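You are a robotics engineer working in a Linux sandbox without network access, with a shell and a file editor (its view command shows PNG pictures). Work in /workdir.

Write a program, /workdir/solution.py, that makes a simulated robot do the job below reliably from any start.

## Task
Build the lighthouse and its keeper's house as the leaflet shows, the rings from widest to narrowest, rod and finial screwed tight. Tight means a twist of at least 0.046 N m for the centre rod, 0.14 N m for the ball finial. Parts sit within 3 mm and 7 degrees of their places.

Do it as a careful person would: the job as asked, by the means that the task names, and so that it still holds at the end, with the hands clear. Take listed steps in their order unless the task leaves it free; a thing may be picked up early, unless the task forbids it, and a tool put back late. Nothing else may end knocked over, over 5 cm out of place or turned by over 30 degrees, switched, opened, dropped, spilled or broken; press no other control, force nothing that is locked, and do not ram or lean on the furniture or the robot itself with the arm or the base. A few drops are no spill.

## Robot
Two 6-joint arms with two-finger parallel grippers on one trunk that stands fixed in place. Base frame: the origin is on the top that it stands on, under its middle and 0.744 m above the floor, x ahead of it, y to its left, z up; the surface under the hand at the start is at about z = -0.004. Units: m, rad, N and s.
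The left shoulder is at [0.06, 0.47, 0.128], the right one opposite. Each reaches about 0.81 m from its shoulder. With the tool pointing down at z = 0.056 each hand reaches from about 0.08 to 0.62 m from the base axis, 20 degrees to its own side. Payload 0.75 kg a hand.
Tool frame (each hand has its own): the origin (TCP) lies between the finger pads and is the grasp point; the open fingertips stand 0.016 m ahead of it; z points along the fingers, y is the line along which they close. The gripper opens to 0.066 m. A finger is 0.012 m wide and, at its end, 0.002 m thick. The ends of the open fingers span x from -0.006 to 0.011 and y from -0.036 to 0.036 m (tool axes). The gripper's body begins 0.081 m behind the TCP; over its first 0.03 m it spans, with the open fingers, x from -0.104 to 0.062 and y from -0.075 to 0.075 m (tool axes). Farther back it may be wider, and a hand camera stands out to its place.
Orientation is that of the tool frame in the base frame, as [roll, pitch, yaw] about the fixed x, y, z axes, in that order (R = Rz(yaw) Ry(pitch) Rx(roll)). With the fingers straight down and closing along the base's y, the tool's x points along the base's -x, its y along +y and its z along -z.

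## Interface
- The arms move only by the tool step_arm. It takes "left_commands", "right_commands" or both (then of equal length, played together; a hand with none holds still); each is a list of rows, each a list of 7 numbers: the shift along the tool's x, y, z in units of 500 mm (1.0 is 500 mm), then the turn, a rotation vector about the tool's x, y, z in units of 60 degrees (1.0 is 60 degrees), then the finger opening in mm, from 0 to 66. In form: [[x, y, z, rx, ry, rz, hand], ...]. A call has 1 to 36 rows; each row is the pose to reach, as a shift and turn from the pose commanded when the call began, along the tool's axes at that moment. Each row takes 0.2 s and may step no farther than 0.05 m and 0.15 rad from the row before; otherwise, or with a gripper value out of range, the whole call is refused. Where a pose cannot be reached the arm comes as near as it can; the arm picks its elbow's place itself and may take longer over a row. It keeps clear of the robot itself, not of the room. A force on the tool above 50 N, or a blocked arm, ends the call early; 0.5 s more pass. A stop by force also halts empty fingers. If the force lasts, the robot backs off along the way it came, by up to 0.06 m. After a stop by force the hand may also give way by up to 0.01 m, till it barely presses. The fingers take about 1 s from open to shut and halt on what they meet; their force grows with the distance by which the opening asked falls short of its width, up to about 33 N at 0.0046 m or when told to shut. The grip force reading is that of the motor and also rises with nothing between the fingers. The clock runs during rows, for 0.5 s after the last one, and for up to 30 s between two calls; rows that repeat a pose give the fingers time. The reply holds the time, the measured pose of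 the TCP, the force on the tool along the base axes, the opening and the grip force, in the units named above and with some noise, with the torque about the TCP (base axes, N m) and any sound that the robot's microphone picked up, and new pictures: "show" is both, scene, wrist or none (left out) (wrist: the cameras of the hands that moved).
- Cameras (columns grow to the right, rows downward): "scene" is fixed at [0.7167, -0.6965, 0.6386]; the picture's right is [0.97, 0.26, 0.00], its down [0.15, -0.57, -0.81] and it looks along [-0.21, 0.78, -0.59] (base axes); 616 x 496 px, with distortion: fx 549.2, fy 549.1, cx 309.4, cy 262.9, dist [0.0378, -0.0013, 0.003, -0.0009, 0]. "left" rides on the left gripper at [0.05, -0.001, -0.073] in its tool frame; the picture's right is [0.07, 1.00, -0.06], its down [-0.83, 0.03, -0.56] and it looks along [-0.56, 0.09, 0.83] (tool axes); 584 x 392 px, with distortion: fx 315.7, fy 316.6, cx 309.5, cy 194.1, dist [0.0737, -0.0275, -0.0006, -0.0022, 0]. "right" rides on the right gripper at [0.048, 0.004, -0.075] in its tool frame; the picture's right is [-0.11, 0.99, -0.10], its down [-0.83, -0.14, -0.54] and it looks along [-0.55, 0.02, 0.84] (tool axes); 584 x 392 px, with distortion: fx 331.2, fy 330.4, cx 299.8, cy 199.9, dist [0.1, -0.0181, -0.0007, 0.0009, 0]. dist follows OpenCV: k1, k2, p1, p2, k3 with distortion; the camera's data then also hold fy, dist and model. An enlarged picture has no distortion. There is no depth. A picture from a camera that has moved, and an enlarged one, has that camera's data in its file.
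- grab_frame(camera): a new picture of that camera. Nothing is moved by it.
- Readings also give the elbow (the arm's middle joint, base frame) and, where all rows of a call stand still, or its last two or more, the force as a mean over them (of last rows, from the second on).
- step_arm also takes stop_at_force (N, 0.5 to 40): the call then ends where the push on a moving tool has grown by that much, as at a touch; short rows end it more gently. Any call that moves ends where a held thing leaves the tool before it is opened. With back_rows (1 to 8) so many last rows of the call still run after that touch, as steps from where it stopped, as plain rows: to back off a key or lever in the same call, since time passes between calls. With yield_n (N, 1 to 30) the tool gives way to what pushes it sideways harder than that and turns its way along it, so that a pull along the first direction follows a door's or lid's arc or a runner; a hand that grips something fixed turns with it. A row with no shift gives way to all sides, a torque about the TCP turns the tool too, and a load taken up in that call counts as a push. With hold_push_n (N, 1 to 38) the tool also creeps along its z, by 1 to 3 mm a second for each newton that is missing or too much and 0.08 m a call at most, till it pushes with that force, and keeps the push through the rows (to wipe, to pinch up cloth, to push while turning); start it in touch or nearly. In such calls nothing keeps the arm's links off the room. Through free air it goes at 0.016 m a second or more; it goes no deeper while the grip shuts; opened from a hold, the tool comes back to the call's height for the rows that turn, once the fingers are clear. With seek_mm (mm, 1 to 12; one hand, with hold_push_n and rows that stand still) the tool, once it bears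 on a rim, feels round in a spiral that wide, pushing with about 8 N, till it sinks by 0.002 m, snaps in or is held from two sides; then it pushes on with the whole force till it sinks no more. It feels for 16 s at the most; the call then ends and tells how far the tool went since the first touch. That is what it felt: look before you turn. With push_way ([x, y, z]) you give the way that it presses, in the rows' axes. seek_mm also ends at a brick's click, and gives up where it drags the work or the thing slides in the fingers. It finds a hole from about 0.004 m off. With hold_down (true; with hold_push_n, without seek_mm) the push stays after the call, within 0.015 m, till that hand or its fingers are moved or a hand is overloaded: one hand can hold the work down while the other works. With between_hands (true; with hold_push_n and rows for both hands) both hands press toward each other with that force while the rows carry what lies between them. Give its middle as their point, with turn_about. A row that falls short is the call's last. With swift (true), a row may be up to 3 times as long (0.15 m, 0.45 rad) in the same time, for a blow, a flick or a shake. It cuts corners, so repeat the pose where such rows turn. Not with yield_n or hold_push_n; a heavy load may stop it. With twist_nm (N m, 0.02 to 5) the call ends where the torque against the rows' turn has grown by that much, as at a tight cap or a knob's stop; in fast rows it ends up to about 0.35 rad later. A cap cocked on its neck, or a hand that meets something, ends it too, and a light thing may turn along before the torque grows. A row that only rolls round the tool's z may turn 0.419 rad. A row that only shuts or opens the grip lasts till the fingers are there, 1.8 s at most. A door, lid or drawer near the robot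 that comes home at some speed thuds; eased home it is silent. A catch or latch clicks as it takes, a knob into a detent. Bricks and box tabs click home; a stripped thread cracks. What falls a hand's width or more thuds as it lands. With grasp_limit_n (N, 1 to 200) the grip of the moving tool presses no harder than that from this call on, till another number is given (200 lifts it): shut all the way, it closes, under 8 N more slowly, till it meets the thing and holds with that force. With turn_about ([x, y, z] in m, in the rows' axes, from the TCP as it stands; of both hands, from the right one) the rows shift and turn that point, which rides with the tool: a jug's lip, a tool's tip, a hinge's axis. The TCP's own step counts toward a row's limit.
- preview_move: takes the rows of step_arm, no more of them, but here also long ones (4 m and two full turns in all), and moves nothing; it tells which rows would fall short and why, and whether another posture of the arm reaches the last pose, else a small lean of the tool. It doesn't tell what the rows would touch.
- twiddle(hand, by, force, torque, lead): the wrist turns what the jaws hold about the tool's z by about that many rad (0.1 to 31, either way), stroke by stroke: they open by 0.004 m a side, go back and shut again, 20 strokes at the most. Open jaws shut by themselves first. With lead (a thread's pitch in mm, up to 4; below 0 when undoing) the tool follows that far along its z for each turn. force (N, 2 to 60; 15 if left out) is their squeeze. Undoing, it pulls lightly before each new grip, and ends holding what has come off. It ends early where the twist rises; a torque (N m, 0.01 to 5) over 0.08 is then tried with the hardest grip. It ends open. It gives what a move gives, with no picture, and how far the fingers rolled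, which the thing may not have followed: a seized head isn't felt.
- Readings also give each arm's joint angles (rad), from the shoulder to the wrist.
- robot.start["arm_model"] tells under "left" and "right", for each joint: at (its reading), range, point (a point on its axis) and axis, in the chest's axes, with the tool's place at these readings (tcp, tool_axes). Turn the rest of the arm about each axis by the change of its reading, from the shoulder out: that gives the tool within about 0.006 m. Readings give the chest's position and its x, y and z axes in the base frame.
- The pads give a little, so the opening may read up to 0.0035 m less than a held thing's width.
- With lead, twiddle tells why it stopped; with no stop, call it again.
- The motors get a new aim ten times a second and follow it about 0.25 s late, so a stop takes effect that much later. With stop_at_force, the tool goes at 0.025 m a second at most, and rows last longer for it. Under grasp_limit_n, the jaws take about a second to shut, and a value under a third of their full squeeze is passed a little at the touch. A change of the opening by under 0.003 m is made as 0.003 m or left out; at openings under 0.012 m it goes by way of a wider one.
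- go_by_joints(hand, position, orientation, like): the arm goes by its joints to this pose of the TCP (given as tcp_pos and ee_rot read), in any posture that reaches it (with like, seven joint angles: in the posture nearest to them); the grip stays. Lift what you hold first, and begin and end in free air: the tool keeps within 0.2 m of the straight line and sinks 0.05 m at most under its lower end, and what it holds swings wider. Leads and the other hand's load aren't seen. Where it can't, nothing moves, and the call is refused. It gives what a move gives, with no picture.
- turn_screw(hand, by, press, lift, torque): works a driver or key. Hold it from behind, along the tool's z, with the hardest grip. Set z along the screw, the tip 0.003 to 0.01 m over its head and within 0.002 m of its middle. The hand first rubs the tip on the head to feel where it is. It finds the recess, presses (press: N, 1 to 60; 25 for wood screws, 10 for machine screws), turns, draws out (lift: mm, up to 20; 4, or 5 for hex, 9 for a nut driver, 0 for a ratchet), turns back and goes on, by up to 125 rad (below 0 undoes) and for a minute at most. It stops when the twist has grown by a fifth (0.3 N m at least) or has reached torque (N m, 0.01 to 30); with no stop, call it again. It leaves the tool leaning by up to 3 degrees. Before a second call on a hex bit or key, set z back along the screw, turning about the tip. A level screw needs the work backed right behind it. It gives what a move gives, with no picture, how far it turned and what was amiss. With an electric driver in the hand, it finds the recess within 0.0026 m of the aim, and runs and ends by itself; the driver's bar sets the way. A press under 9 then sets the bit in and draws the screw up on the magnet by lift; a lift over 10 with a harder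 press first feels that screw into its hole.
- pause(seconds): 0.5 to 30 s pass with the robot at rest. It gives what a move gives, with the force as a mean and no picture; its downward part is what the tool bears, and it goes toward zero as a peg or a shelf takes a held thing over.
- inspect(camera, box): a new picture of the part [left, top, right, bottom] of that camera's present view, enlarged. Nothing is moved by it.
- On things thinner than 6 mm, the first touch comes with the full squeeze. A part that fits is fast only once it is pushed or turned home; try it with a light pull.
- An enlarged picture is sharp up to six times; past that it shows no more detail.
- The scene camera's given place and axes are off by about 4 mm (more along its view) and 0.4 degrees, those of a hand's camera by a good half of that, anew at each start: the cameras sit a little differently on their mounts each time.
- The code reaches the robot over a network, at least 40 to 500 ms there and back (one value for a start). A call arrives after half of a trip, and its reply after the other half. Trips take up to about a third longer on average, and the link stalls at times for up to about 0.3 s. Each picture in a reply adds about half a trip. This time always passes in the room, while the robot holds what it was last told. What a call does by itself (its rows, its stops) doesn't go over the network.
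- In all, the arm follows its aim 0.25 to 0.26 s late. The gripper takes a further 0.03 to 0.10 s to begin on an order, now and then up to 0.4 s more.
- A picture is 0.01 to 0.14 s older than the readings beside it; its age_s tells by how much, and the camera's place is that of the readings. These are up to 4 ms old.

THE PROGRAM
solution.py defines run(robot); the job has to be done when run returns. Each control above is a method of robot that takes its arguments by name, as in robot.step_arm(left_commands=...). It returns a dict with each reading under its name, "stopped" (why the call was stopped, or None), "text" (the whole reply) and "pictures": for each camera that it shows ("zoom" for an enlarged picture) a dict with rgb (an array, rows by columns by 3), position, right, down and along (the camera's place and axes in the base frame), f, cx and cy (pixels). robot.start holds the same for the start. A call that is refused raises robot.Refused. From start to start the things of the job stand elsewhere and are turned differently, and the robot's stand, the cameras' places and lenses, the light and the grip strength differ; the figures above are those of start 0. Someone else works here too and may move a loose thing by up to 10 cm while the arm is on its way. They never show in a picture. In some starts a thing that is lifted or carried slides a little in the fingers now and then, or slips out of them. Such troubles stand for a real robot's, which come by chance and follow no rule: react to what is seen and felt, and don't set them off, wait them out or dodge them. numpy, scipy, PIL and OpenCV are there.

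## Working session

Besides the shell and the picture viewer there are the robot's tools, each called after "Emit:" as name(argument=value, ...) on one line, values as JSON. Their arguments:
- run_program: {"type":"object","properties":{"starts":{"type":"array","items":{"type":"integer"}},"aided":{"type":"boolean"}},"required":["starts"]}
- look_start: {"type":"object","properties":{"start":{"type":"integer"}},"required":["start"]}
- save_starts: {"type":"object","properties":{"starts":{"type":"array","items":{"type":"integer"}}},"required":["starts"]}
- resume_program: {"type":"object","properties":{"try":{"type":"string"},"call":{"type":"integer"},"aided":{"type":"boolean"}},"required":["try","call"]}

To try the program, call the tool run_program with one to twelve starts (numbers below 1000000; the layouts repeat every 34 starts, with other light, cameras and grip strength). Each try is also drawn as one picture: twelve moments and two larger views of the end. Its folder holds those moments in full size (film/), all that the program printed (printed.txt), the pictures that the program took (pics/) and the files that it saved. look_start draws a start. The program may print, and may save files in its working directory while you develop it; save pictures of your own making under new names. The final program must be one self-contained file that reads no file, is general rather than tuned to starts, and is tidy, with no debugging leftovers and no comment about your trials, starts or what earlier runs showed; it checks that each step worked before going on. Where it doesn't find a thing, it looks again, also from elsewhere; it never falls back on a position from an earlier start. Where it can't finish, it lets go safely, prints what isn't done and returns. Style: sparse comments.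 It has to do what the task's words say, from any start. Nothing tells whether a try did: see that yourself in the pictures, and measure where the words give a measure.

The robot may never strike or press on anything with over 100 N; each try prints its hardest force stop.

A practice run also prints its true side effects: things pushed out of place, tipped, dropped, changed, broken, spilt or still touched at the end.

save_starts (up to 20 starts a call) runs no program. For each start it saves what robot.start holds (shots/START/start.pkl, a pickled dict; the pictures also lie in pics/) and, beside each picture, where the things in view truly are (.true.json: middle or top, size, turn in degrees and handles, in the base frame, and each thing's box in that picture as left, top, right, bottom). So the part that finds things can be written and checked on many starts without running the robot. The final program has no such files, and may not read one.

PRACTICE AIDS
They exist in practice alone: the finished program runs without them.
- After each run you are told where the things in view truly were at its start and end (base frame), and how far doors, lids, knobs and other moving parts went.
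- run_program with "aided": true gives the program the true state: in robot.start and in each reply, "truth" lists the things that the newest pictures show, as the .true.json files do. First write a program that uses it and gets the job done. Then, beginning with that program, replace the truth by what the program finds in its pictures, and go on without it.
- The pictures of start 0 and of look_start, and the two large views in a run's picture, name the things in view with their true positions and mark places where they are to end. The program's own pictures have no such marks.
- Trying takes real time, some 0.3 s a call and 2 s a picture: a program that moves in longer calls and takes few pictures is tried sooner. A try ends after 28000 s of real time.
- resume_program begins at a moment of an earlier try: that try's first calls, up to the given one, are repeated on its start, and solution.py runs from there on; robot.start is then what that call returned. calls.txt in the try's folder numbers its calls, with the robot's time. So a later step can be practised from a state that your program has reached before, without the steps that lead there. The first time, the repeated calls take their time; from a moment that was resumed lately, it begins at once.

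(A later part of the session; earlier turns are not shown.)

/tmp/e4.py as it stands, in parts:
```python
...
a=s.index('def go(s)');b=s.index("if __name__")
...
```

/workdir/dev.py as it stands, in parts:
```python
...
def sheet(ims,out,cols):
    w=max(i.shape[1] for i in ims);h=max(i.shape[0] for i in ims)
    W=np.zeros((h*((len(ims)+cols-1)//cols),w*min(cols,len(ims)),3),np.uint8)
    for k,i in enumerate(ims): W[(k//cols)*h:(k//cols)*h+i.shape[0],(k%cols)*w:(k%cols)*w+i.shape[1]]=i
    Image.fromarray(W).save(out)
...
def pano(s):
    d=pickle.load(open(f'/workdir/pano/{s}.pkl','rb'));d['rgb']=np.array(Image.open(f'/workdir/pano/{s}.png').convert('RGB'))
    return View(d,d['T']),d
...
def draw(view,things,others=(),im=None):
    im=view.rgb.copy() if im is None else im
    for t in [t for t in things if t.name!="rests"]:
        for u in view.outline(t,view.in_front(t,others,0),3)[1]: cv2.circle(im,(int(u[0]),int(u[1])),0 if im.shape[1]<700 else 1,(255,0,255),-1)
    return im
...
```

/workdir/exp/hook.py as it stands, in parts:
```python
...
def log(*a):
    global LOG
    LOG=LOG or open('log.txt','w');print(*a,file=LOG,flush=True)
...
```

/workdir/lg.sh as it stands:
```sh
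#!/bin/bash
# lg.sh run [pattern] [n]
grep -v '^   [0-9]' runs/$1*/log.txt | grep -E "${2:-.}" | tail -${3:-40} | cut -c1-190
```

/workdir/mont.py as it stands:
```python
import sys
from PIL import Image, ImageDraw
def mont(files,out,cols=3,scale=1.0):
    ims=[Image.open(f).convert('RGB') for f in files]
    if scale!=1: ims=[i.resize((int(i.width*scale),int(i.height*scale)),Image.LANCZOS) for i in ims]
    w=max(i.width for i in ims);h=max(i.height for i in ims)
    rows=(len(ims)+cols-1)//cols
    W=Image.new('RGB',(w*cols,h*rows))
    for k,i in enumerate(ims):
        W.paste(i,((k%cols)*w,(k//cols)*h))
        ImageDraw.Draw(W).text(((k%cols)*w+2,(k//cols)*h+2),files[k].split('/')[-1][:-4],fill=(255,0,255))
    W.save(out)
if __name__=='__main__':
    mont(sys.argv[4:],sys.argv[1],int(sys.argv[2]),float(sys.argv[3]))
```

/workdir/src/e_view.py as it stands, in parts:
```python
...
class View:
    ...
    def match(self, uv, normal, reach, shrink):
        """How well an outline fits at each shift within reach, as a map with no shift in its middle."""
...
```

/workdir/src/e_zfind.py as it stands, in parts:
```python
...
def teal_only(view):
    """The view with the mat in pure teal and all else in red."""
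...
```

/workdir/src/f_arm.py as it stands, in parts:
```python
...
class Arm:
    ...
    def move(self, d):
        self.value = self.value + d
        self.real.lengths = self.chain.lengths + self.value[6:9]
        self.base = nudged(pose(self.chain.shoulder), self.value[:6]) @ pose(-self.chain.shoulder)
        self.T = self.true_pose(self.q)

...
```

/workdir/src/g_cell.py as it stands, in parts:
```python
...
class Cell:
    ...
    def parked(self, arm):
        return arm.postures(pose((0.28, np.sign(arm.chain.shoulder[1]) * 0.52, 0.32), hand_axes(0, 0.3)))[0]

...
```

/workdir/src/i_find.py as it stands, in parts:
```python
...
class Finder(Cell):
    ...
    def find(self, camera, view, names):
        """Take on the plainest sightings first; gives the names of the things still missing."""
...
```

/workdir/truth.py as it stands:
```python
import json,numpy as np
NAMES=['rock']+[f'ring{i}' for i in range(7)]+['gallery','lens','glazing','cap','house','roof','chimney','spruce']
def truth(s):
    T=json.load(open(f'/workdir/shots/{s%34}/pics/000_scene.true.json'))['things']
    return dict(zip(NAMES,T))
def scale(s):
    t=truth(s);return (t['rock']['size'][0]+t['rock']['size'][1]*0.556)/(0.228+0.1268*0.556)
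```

```bash
cd /workdir; awk '/ thread /{f++} f>=1&&f<=2' runs/030_start123/log.txt | cut -c1-110 | sed -E 's/ +/ /g' | head -24; echo; awk '/ thread /{f++} f>=1&&f<=2' runs/030_start130/log.txt | cut -c1-110 | sed -E 's/ +/ /g' | tail -17
```

```text
 47 thread [-14.7 -0.5 58.5] tilt 0.3 rock [429.7 -18.4] 105.2 [11.2 6.4 -2.5]
 49s rock sh0.98 n127 su4 d[0.3 0.2 0.2 0. 0.1 0.2] err[8.3 4.5 2.8] tilt 0.1/0
 49s spruce sh0.92 n86 su1 d[ 0.2 -0.5 0.2 -0.1 0.1 -0. ] err[7.8 3.9 2.4] tilt 0.1/0
 50l spruce sh0.96 n157 su1 d[ 0.3 0.2 0.1 -0. -0.2 0. ] err[8. 4.1 2.8] tilt 0.1/0
 50l rock sh0.92 n100 su3 d[-0. 0.3 0.2 -0.1 -0.2 -0.3] err[8.3 4.6 2.3] tilt 0.1/0
 51r spruce sh0.98 n187 su1 d[-0.1 0.1 -0.1 0.2 -0. -0. ] err[8. 4.2 2.3] tilt 0.0/0
 51r rock sh0.71 n129 su7 d[ 0.1 -0.3 0.2 0. -0.3 -0.3] err[8.2 4.6 2.5] tilt 0.1/0
 51 line_up [-0. -0.7 11.2] tilt 0.1 rock [429.8 -18.2] 105.1 [5.3 2.3 5.2]
 53s rock sh0.98 n126 su3 d[0.2 0.1 0.1 0. 0.1 0.2] err[8.3 4.6 2.5] tilt 0.1/0
 53s spruce sh0.92 n87 su1 d[ 0. -0.2 0. -0.3 0.1 0. ] err[8.6 4.4 1.9] tilt 0.2/0
 54l spruce sh0.95 n161 su1 d[-0. -0.1 -0.2 -0. -0.2 0. ] err[8.5 4.3 1.8] tilt 0.2/0
 54l rock sh0.92 n99 su1 d[-0.1 0.2 0.1 -0.1 -0.1 -0.2] err[8.3 4.7 2.3] tilt 0.1/0
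 55r spruce sh0.97 n189 su1 d[ 0. 0.2 -0.1 0.2 0. 0. ] err[8.6 4.4 1.5] tilt 0.1/0
 55r rock sh0.70 n130 su5 d[-0.2 -0.2 0.1 0.1 -0. -0.2] err[8.2 4.7 2.1] tilt 0.1/0
 55 line_up [ 0.1 -0.4 11.5] tilt 0.1 rock [429.8 -18.1] 105.1 [16.4 7.9 -3.8]
 57s rock sh0.99 n122 su1 d[ 0.1 -0. 0.1 0. 0. 0.4] err[8.2 4.6 2.2] tilt 0.1/0
 57s spruce sh0.90 n85 su1 d[ 0. -0.3 0.1 -0.1 0.1 -0. ] err[8.3 5.3 1.6] tilt 0.3/0
 58l spruce sh0.94 n157 su0 d[-0. -0. -0.1 0. -0.1 0. ] err[8.3 5.3 1.6] tilt 0.3/0
 58l rock sh0.95 n93 su2 d[ 0. 0.2 0.1 -0. -0.1 -0.5] err[8.3 4.8 1.9] tilt 0.1/0
 59r spruce sh0.98 n190 su1 d[ 0. 0.2 -0.1 0.2 0. -0. ] err[8.3 5.3 1.3] tilt 0.2/0
 59r rock MOVED sh0.74 n135 su1 d[-2.1 3.5 0.1 -0.1 0. -0.5] err[6.2 8.3 1.8] tilt 0.1/0
 59 thread [-4.1 -1.7 1.6] tilt 0.2 rock [427.8 -14.5] 104.7 [4.1 1.5 4.6]
 62s rock sh0.98 n125 su6 d[ 2.2 -3.4 0.1 0. 0. 0.7] err[8.3 4.9 1.8] tilt 0.1/0
 62s spruce sh0.95 n86 su0 d[-0.1 0. 0.1 -0.2 0.1 0. ] err[8.5 4.7 1.4] tilt 0.3/0

 74l rock sh0.95 n110 su1 d[ 0.1 0.1 -0. -0.1 -0.1 -0.3] err[ -8.2 -10.4 1.4] tilt 0.2/0
 75r spruce sh0.93 n188 su2 d[ 0.1 0.1 -0.1 0.2 -0.1 -0. ] err[ -8.5 -10.1 2.1] tilt 0.2/0
 75r rock sh1.00 n52 su7 d[-0.1 -0. 0.2 -0. -0.1 -0.4] err[ -8.3 -10.4 1.4] tilt 0.2/0
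 75 line_up [1.5 2.4 9.6] tilt 0.1 rock [ 427.7 -106. ] 95.9 [14. 6.4 -4.4]
 77s rock sh0.97 n176 su1 d[ 0.1 0. 0.1 0.1 -0.1 0.3] err[ -8.3 -10.4 1.4] tilt 0.2/0
 77s spruce sh0.94 n73 su1 d[-0.1 -0.1 0.2 -0.3 0.2 0. ] err[-8.2 -9.5 1.9] tilt 0.4/0
 78l spruce sh0.96 n156 su0 d[ 0.1 0. 0. 0.1 -0.2 0. ] err[-8.2 -9.5 1.9] tilt 0.2/0
 78l rock sh0.95 n111 su1 d[ 0.1 0.1 -0. -0.1 -0.1 -0.3] err[ -8.2 -10.3 1.4] tilt 0.2/0
 79r spruce sh0.94 n187 su2 d[ 0.1 0.1 -0.2 0.2 -0.1 -0. ] err[-8.2 -9.5 1.9] tilt 0.1/0
 79r rock sh1.00 n51 su5 d[-0.2 -0.1 0. -0.1 0. -0.4] err[ -8.3 -10.4 1.4] tilt 0.2/0
 79 line_up [ 1. 1.1 10.4] tilt 0.1 rock [ 427.7 -105.9] 95.9 [-13.6 -4.8 -0.1]
 81s rock sh0.98 n168 su1 d[ 0.1 0. 0.1 0.1 -0. 0.4] err[ -8.3 -10.4 1.4] tilt 0.2/0
 81s spruce sh0.97 n71 su1 d[-0.1 -0.1 0.1 -0.3 0.1 -0. ] err[-8.6 -9.6 1.7] tilt 0.3/0
 82l spruce sh0.97 n159 su0 d[ 0.1 -0. 0.1 0. -0.1 0. ] err[-8.6 -9.6 1.7] tilt 0.3/0
 82l rock sh0.94 n109 su1 d[ 0. 0. -0. -0. -0.1 -0.3] err[ -8.3 -10.4 1.4] tilt 0.2/0
 83r spruce sh0.95 n188 su2 d[ 0.1 0.1 -0.2 0.2 -0.2 -0. ] err[-8.6 -9.6 1.7] tilt 0.3/0
 83r rock sh0.89 n67 su6 d[-0.2 -0.1 0. -0. 0. -0.3] err[ -8.3 -10.4 1.3] tilt 0.2/0
```

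```bash
cd /workdir; cat > sh.py <<'E'
import sys,re,glob,collections,numpy as np
D=collections.defaultdict(list)
for d in sorted(sum((glob.glob(f'runs/{r}_*') for r in sys.argv[1:]),[])):
    for l in open(d+'/log.txt'):
        m=re.match(r'   (\d+)([slr]) (\w+)( \d)? +(NO )?(MOVED )?sh(\S+) n(\d+)',l)
        if m and int(m[8])>=12: D[m[3],'s' if m[2]=='s' else 'h'].append((float(m[7]),bool(m[5]),bool(m[6])))
for n in sorted({k[0] for k in D}):
    print('%-8s'%n,*('%s n%4d q02 %.2f q10 %.2f med %.2f NO %2d MOVED %2d |'%(c,len(a),*np.quantile(a[:,0],[.02,.1,.5]),a[:,1].sum(),a[:,2].sum()) for c in 'sh' for a in [np.array(D[n,c])] if len(a)))
E
python3 sh.py 030; for x in "133 643" "126 694" "129 760" "127 185" "126 910"; do set -- $x; echo "== $x"; grep -B5 -E "^#$2 .*SETBACK" runs/030_start$1/log.txt | sed -E 's/ +/ /g' | cut -c1-110; done
```

```text
cap      s n 172 q02 0.80 q10 0.84 med 0.93 NO  1 MOVED  4 | h n 613 q02 0.77 q10 0.80 med 0.90 NO  0 MOVED  2 |
chimney  s n  91 q02 0.85 q10 0.87 med 0.92 NO  0 MOVED  2 | h n 314 q02 0.63 q10 0.73 med 0.88 NO  1 MOVED  3 |
finial   s n 122 q02 0.84 q10 0.88 med 0.95 NO  0 MOVED  0 | h n 581 q02 0.83 q10 0.87 med 0.96 NO  0 MOVED  4 |
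gallery  s n 221 q02 0.51 q10 0.55 med 0.64 NO  2 MOVED  1 | h n 521 q02 0.44 q10 0.57 med 0.69 NO 29 MOVED  3 |
glazing  s n 216 q02 0.59 q10 0.62 med 0.73 NO  0 MOVED  0 | h n 391 q02 0.56 q10 0.65 med 0.80 NO  0 MOVED  2 |
house    s n 261 q02 0.89 q10 0.91 med 0.96 NO  1 MOVED  0 | h n 592 q02 0.75 q10 0.89 med 0.98 NO  4 MOVED  0 |
lens     s n 263 q02 0.50 q10 0.59 med 0.80 NO  7 MOVED  0 | h n 376 q02 0.47 q10 0.66 med 0.85 NO 12 MOVED  0 |
ring     s n 582 q02 0.72 q10 0.85 med 0.97 NO  3 MOVED  2 | h n1428 q02 0.76 q10 0.86 med 0.96 NO  4 MOVED  6 |
rock     s n 855 q02 0.61 q10 0.86 med 0.95 NO 13 MOVED  6 | h n1232 q02 0.70 q10 0.81 med 0.95 NO 14 MOVED 38 |
rod      s n 697 q02 0.72 q10 0.80 med 0.98 NO  1 MOVED  0 | h n1719 q02 0.76 q10 0.86 med 0.96 NO  3 MOVED  0 |
roof     s n 179 q02 0.69 q10 0.85 med 0.93 NO  1 MOVED  0 | h n 485 q02 0.77 q10 0.82 med 0.92 NO  4 MOVED  2 |
spruce   s n 375 q02 0.66 q10 0.88 med 0.93 NO  3 MOVED 11 | h n 821 q02 0.75 q10 0.90 med 0.96 NO  1 MOVED  2 |
== 133 643
 639 sits [ 0.3 -0.1 -0.9] tilt 0.3 rock [436.9 33.8] 79.5 
#639 t1202 r3310 DONE ring 7 [-0. -0. 0.] rock [436.9 33.8] 79.5
#639 t1202 r3310 STEP gallery
#639 t1202 r3311 pick right lean 52 cost 1.0
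 643r gallery NO sh0.05 n496 su0 d[-0.9 1. 0.6 0.1 0.1 0.1] err[ 28.6 -79.7 1.5] tilt 0.4/0
#643 t1218 r3323 SETBACK lost sight of the gallery < step take take
== 126 694
 683l rod sh1.00 n44 su1 d[ 0.1 0.1 -0. -0. -0.1 -0. ] 
 683l rock sh0.96 n28 su4 d[ 0. -0. 0.1 0. -0. -0.4] err[ 7.6 -5.8 3.8] tilt 0.5/0
 683 sits [ 0.3 -0.4 -0.9] tilt 0.2 rock [428.4 -14.5] 92.1 
#683 t1279 r3217 DONE ring 7 [-0. -0. 0.] rock [428.4 -14.5] 92.1
#683 t1279 r3217 STEP gallery
#694 t1319 r3252 SETBACK lost sight of the gallery < step examine examine
== 129 760
 758s rod sh0.99 n28 su7 d[-1. 1.1 0. -0.3 0. 0.7] 
 759l gallery NO sh0.33 n281 su1 d[-0.1 0.1 -0.1 -0.2 0.4 0. ] err[ 1.5 -7.9 4.9] tilt 0.7/13
 759l rod sh0.93 n33 su1 d[ 0.2 -0. 0. 0.1 -0. -0. ] 
 760r gallery NO sh0.50 n420 su1 d[-0.1 0.1 0.2 -0.3 -0.1 -0. ] err[ 1.5 -7.9 4.9] tilt 0.7/13
 760r rod sh0.86 n28 su1 d[ 0.1 -0.2 -0. -0.1 -0.2 0. ] 
#760 t1446 r3869 SETBACK lost sight of the gallery < step fit thread watch watch
== 127 185
 184l rock NO sh0.35 n70 su2 d[ 0.1 0.1 0.1 0.1 0. -0.1] err[ 3.1 -1. 1.2] tilt 0.0/0
 184l spruce sh0.92 n31 su2 d[ 0.3 0. 0. -0. 0. 0.1] err[ 3.6 -1.4 0.8] tilt 0.2/0
 185r house NO sh0.35 n253 su3 d[-0.4 0.3 -0. -0.1 -0.1 -0. ] err[ 3.5 -0.3 1.4] tilt 0.2/0
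 185r rock NO sh0.20 n139 su3 d[ 0.6 -0. 0.4 0. -0.1 -0. ] err[ 3.1 -1. 1.2] tilt 0.0/0
 185r roof NO sh0.00 n49 su0 d[-0. 0. 0. -0. -0. -0.] err[ 3.6 -2.6 -28.5] tilt 1.7/1
#185 t270 r448 SETBACK lost sight of the roof < step fit press_home watch watch
== 126 910
 907r finial sh0.96 n67 su2 d[-0. 0.3 0.1 0.7 0.2 0. ] 
 908l finial sh0.95 n108 su1 d[ 0. -0.2 0.1 -0.2 -0.3 -0. ] 
 908l cap sh0.86 n111 su0 d[-0. 0.1 -0.1 -0.1 0. -0.1] err[ 5.2 -6.4 4.7] tilt 0.5/0
 908 reseat [ 0.1 -0.6 7.8] tilt 0.6 rock [428.4 -15.4] 92.8 [ 4.5 -1.6 12.9]
#908 t1670 r3805 let go drop 0
#910 t1675 r3815 SETBACK it was not home < step
```

```bash
cd /workdir; grep -B22 -A14 -E "^#185 .*SETBACK" runs/030_start127/log.txt | grep -vE "spruce|[0-9][lr] (house|rock)" | sed -E 's/ +/ /g' | cut -c1-120; ./lg.sh 030_start126 . 400 | grep -A8 "^#694" | head -12; grep gallery runs/030_start126/log.txt | head -5 | cut -c1-130; cd runs; python3 ../mont.py ../v/m.jpg 4 0.6 030_start127/L0{179s,183s,184l,185r}.jpg $(ls 030_start126/L06{8[6-9],9[0-4]}*.jpg 2>/dev/null | head -4)
```

```text
 179s rock sh0.91 n107 su7 d[ 0.4 0.6 0. 0.1 -0.3 -0.1] err[ 3.3 -1.1 1.2] tilt 0.0/0
 179s roof sh0.52 n81 su3 d[ 0.3 -0. -0.4 0.1 0.4 0.4] err[ 3.6 -4.3 -28.7] tilt 2.2/0
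 180l roof NO sh0.31 n16 su1 d[-0.3 -0.2 -0.3 0. -0. -0.1] err[ 3.6 -4.2 -28.6] tilt 2.2/0
 181r roof NO sh0.00 n10 su0 d[-0. -0. -0. 0. -0. -0.] err[ 3.6 -4.2 -28.6] tilt 2.2/1
 181 press_home [ -4. 1.1 -26.8] tilt 2.4 rock [421.3 57.9] 98.9 [-4.1 -3.7 -9. ]
 183s house sh0.75 n254 su1 d[-0.5 -1. 0. -0.2 -0.1 -0.5] err[ 3.3 -0.6 1.4] tilt 0.2/0
 183s rock sh0.89 n113 su6 d[ 0.3 0.4 0. 0.1 -0.2 0.3] err[ 3.1 -0.9 1.2] tilt 0.0/0
 183s roof NO sh0.34 n112 su2 d[ 0.5 -0.3 -0.1 0.2 0.3 -0. ] err[ 3.6 -3.6 -28.5] tilt 1.7/1
 184l roof NO sh0.15 n96 su3 d[-0.2 -0.2 -0.1 0.5 -0.3 -0.6] err[ 3.6 -3.6 -28.5] tilt 1.7/1
 185r roof NO sh0.00 n49 su0 d[-0. 0. 0. -0. -0. -0.] err[ 3.6 -2.6 -28.5] tilt 1.7/1
#185 t270 r448 SETBACK lost sight of the roof < step fit press_home watch watch
#186 t274 r452 let go drop -1
#188 t279 r456 STEP roof
 189s house NO sh0.47 n276 su0 d[-0.4 -0.1 0. -0.1 -0.1 -0.2] err[ 3.5 -1.3 1.4] tilt 0.2/0
 189s rock sh0.92 n171 su2 d[-0.1 0.5 0. -0. -0.2 0.6] err[ 2.9 -0.5 1.2] tilt 0.0/0
 189s roof sh0.55 n153 su7 d[-0.3 0.7 -4.2 -0.8 0. -0.1] err[ 3.4 1.2 -25.7] tilt 0.5/0
 190l roof NO sh0.32 n131 su18 d[ 1.2 0.4 1.6 0.1 0.5 -0.3] err[ 3.3 1.1 -25.8] tilt 0.5/0
 191r roof NO sh0.00 n10 su0 d[-0. -0. -0. 0. -0. 0.] err[ 3.3 1.1 -25.8] tilt 0.5/0
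 191 sits [ 0.6 0.2 -27. ] tilt 0.8 rock [421. 57.8] 99.1 
#694 t1319 r3252 SETBACK lost sight of the gallery < step examine examine
#696 t1329 r3258 STEP gallery
#707 t1339 r3271 survey scene 1 missing []
#707 t1339 r3271 pick right lean 42 cost 0.7
#714 t1356 r3294 width 54.6/56.6 sq 16 [-0.3  0.  -0.8 -0.3  0.1 -0.2]
    722 thread [-14.2  10.7 113.3] tilt 0.7 rock [428.7 -14.3] 92.1 [-12.  -16.2  -9.5]
    726 line_up [-0.1  1.2 66.1] tilt 0.4 rock [428.7 -14.2] 92.1 [3.4 4.7 6.6]
    730 line_up [ 0.   1.2 66.6] tilt 0.5 rock [428.8 -14.1] 92.1 [-14.9 -19.1 -10.8]
    734 line_up [-0.5 -0.5 67. ] tilt 0.3 rock [428.8 -14. ] 92.0 [-12.9 -19.2 -11.2]
#683 t1279 r3217 STEP gallery
#694 t1319 r3252 SETBACK lost sight of the gallery < step examine examine
#696 t1329 r3258 STEP gallery
   709r gallery  sh0.75 n514 su1 d[-1.4  2.4  0.   0.4  0.4  0.1] err[ 4.3 -6.8  3.2] tilt 0.8/0
   711r gallery  sh0.71 n547 su1 d[ 0.3  0.   0.3  0.1 -0.   0.1] err[ 4.4 -6.8  3.2] tilt 0.7/0
```

View /workdir/v/m.jpg

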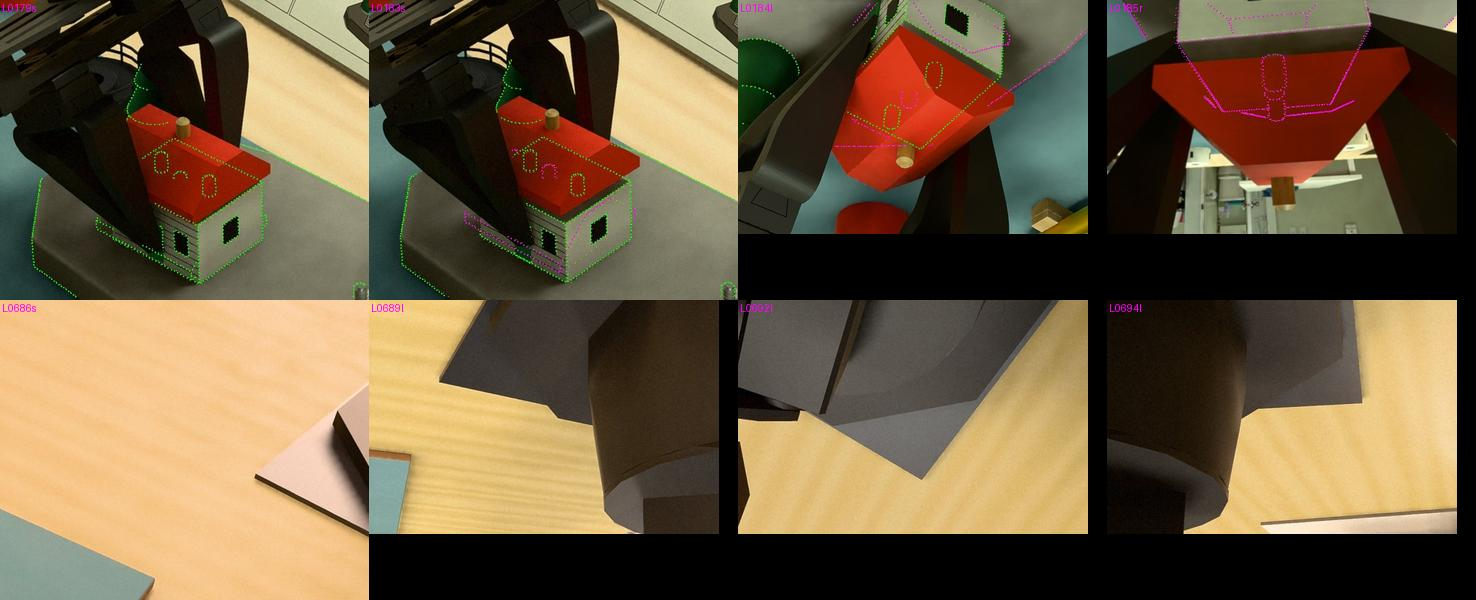

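```bash
cd /workdir; grep -B52 -E "^#185 .*SETBACK" runs/030_start127/log.txt | grep -E "roof|thread|line_up|press" | sed -E 's/ +/ /g' | cut -c1-120 | head -14; grep -E " roof .*err" runs/030_start127/log.txt | tail -2| sed -E 's/ +/ /g';  grep -E " house .*err" runs/030_start127/log.txt | tail -1| sed -E 's/ +/ /g'; ./py t7.py 126 | cut -c1-150; python3 -c "
import cv2
im=cv2.imread('v/p126.png');cv2.imwrite('v/m.jpg',cv2.resize(im,None,fx=.5,fy=.5,interpolation=cv2.INTER_AREA))"
```

```text
 168l roof sh0.98 n288 su1 d[ 0.2 0.1 0. 0.1 -0.1 -0. ] err[ 3.6 -0.8 0.9] tilt 0.1/0
 169r roof sh0.89 n370 su0 d[-0.1 0. -0.1 0.1 -0. 0. ] err[ 3.6 -0.9 0.9] tilt 0.1/0
 169 press_home [ 0.1 -0.3 -0.2] tilt 0.2 rock [421.7 58.6] 98.9 [-17.2 -17.8 -0.6]
 171s roof sh0.98 n187 su7 d[-0.2 -0.4 0.7 -0. -0.2 -0. ] err[ 3.4 -0.8 0.7] tilt 0.1/0
 172l roof sh0.99 n290 su1 d[ 0.2 0.1 0.1 0.1 -0.1 -0. ] err[ 3.5 -0.6 0.8] tilt 0.2/0
 173r roof sh0.91 n375 su2 d[-0. 0.2 0.2 0.1 -0. 0.1] err[ 3.5 -0.6 0.9] tilt 0.2/0
 173 press_home [ 0.2 -0.3 -0.3] tilt 0.2 rock [421.7 58.7] 98.9 [1.7 2.2 4.3]
 175s roof sh0.99 n180 su14 d[-0.4 -0.4 1.1 0.2 -0.2 0.1] err[ 2.9 -1.3 0. ] tilt 0.2/0
 176l roof sh0.99 n291 su5 d[ 0.5 0.3 0.4 0.1 -0. -0.1] err[ 3.3 -0.9 0.5] tilt 0.2/0
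 177r roof sh0.91 n390 su8 d[-0. 0.4 0.5 0.1 -0. 0.1] err[ 3.3 -0.8 0.6] tilt 0.2/0
 177 press_home [ 0. -0.1 0.5] tilt 0.2 rock [421.7 58.7] 98.9 [-18.5 -18.8 -3.7]
 179s roof sh0.52 n81 su3 d[ 0.3 -0. -0.4 0.1 0.4 0.4] err[ 3.6 -4.3 -28.7] tilt 2.2/0
 180l roof NO sh0.31 n16 su1 d[-0.3 -0.2 -0.3 0. -0. -0.1] err[ 3.6 -4.2 -28.6] tilt 2.2/0
 181r roof NO sh0.00 n10 su0 d[-0. -0. -0. 0. -0. -0.] err[ 3.6 -4.2 -28.6] tilt 2.2/1
 843r roof sh0.95 n63 su7 d[ 0.2 1.8 1. 0.2 -0.2 1.2] err[ 3.3 -1.7 1.9] tilt 0.2/0
 845r roof sh0.85 n34 su4 d[-0.3 0.2 -0.4 0.2 0. -0.2] err[ 2.6 -2. 1.9] tilt 0.2/0
 845r house sh0.81 n22 su2 d[-0.1 0. -0.1 0.1 -0.1 -0.1] err[ 3. -2. 2.2] tilt 0.2/0
126 missing ['rock'] t 24.7 scale 0.986
  mat      0.67 su14.8 n318 | mat 0.63 n318 su20.5  tilt 0
  ring 3   0.95 su 2.4 n 57 | ring 1 0.60 n60 su6.0 [ 8. -3. -7.] tilt 1
  lens     0.92 su 2.8 n 36 | lens 0.66 n36 su0.9 [13. -5. -5.] tilt 1
  ring 5   0.91 su 9.6 n 75 | ring 5 0.65 n59 su11.3 [14. -6. -6.] tilt 2
  spruce   0.91 su11.1 n 54 | spruce 0.14 n67 su8.3 [  4. -15.  -5.] tilt 2
  ring 6   0.89 su11.7 n 74 | ring 6 0.35 n60 su1.1 [16. -4. -5.] tilt 1
  ring 1   0.87 su11.0 n 62 | ring 1 0.60 n60 su6.0 [  1. -21. -10.] tilt 1
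  ring 7   0.86 su 5.6 n 54 | ring 5 0.65 n59 su11.3 [  6. -14.  -5.] tilt 1
  chimney  0.86 su 1.2 n 41 | chimney 0.55 n38 su0.2 [18. -2. -9.] tilt 1
  cap      0.86 su 4.4 n 54 | chimney 0.55 n38 su0.2 [ 5. -9. -8.] tilt 2
  glazing  0.86 su 1.2 n 95 | glazing 0.53 n82 su1.2 [16. -2. -8.] tilt 2
  roof     0.82 su12.4 n 83 | roof 0.45 n92 su5.8 [ 7. -7. -7.] tilt 1
  ring 2   0.82 su 8.0 n 74 | ring 2 0.69 n72 su11.3 [19.  0. -8.] tilt 11
  house    0.81 su12.7 n163 | house 0.39 n128 su3.3 [23.  2. -4.] tilt 1
  gallery  0.96 su 0.3 n 13 [-256.  623.    3.] tilt 90
  ring 4   0.89 su 7.1 n 69 [  7. -15.  -9.] tilt 2
```

View /workdir/v/m.jpg

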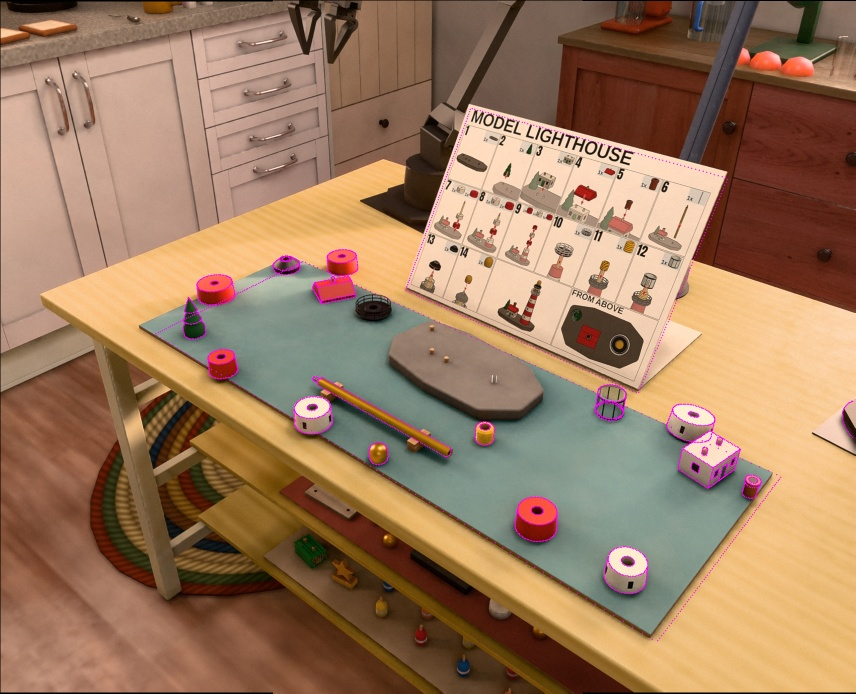

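```bash
cd /workdir; cat > t17.py <<'E'
from dev import *
import types
class F(Finder):
    def adopt(s,camera,view,fit): s.fit=fit;return super().adopt(camera,view,fit)
out=[];ims=[]
for s in map(int,sys.argv[1:]):
    v,d=pano(s);c=F(types.SimpleNamespace(start=d['start']))
    for a in c.arms: a.q=c.parked(a);a.move(0)
    if hasattr(c,'find_mat'): c.find_mat(c.scene,v)
    else: c.find(c.scene,teal_only(v),['mat'])
    m=c.fit;c.fit=None;c.find(c.scene,v,['rock']);r=c.fit
    out.append(f'{s}:{m.share:.2f}/{m.surprise:.0f} '+(f'{r.share:.2f}/{r.surprise:.0f}' if r else 'NONE'))
    if len(sys.argv)<5: t=teal_only(v);t.T=c.scene.T;ims.append(cv2.resize(draw(t,[c.things['mat']]),None,fx=.3,fy=.3,interpolation=cv2.INTER_AREA))
print(' | '.join(out))
if ims: sheet(ims,'v/m.jpg',3)
E
P=$(ls pano/*.png | sed 's/pano.//;s/.png//' | sort -n); echo $P | xargs -n 27 -P2 sh -c 'OMP_NUM_THREADS=1 ./py t17.py "$@"' _; ./py t17.py 126 120
```

```text
54:0.91/1 0.84/3 | 55:0.95/0 0.85/3 | 56:0.87/2 0.81/2 | 57:0.92/1 0.86/3 | 58:0.83/4 0.81/2 | 59:0.84/1 0.84/4 | 60:0.92/1 0.76/2 | 61:0.87/1 0.80/2 | 62:0.88/1 0.86/2 | 63:0.88/1 0.87/3 | 64:0.86/2 0.89/4 | 65:0.89/1 0.77/2 | 66:0.91/1 0.84/2 | 67:0.95/1 0.91/3 | 68:0.90/1 0.94/4 | 69:0.84/2 0.84/2 | 72:0.92/1 0.86/3 | 76:0.88/0 0.75/2 | 77:0.93/2 0.88/2 | 80:0.93/1 0.80/2 | 90:0.88/2 0.83/4 | 102:0.89/1 0.79/2 | 103:0.83/1 0.89/2 | 104:0.89/1 0.85/1 | 105:0.86/3 0.82/2 | 106:0.91/1 0.88/5 | 107:0.97/4 0.86/4
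108:0.88/1 0.83/2 | 109:0.91/1 0.86/4 | 110:0.88/0 0.85/3 | 111:0.89/2 0.78/2 | 112:0.85/0 0.89/2 | 113:0.86/0 0.79/3 | 114:0.94/0 0.77/4 | 115:0.89/1 0.81/2 | 116:0.80/2 0.92/5 | 117:0.85/4 0.88/3 | 118:0.90/2 0.88/2 | 119:0.94/2 0.88/2 | 120:0.87/1 0.82/7 | 121:0.85/1 0.89/4 | 122:0.91/1 0.77/3 | 123:0.93/2 0.82/2 | 124:0.85/2 0.85/3 | 125:0.95/2 0.87/2 | 126:0.68/15 NONE | 127:0.77/2 0.84/2 | 128:0.92/1 0.88/3 | 129:0.87/1 0.86/2 | 130:0.86/3 0.82/3 | 131:0.86/1 0.86/3 | 132:0.86/2 0.80/4 | 133:0.84/1 0.88/3
126:0.68/15 NONE | 120:0.87/1 0.82/7
```

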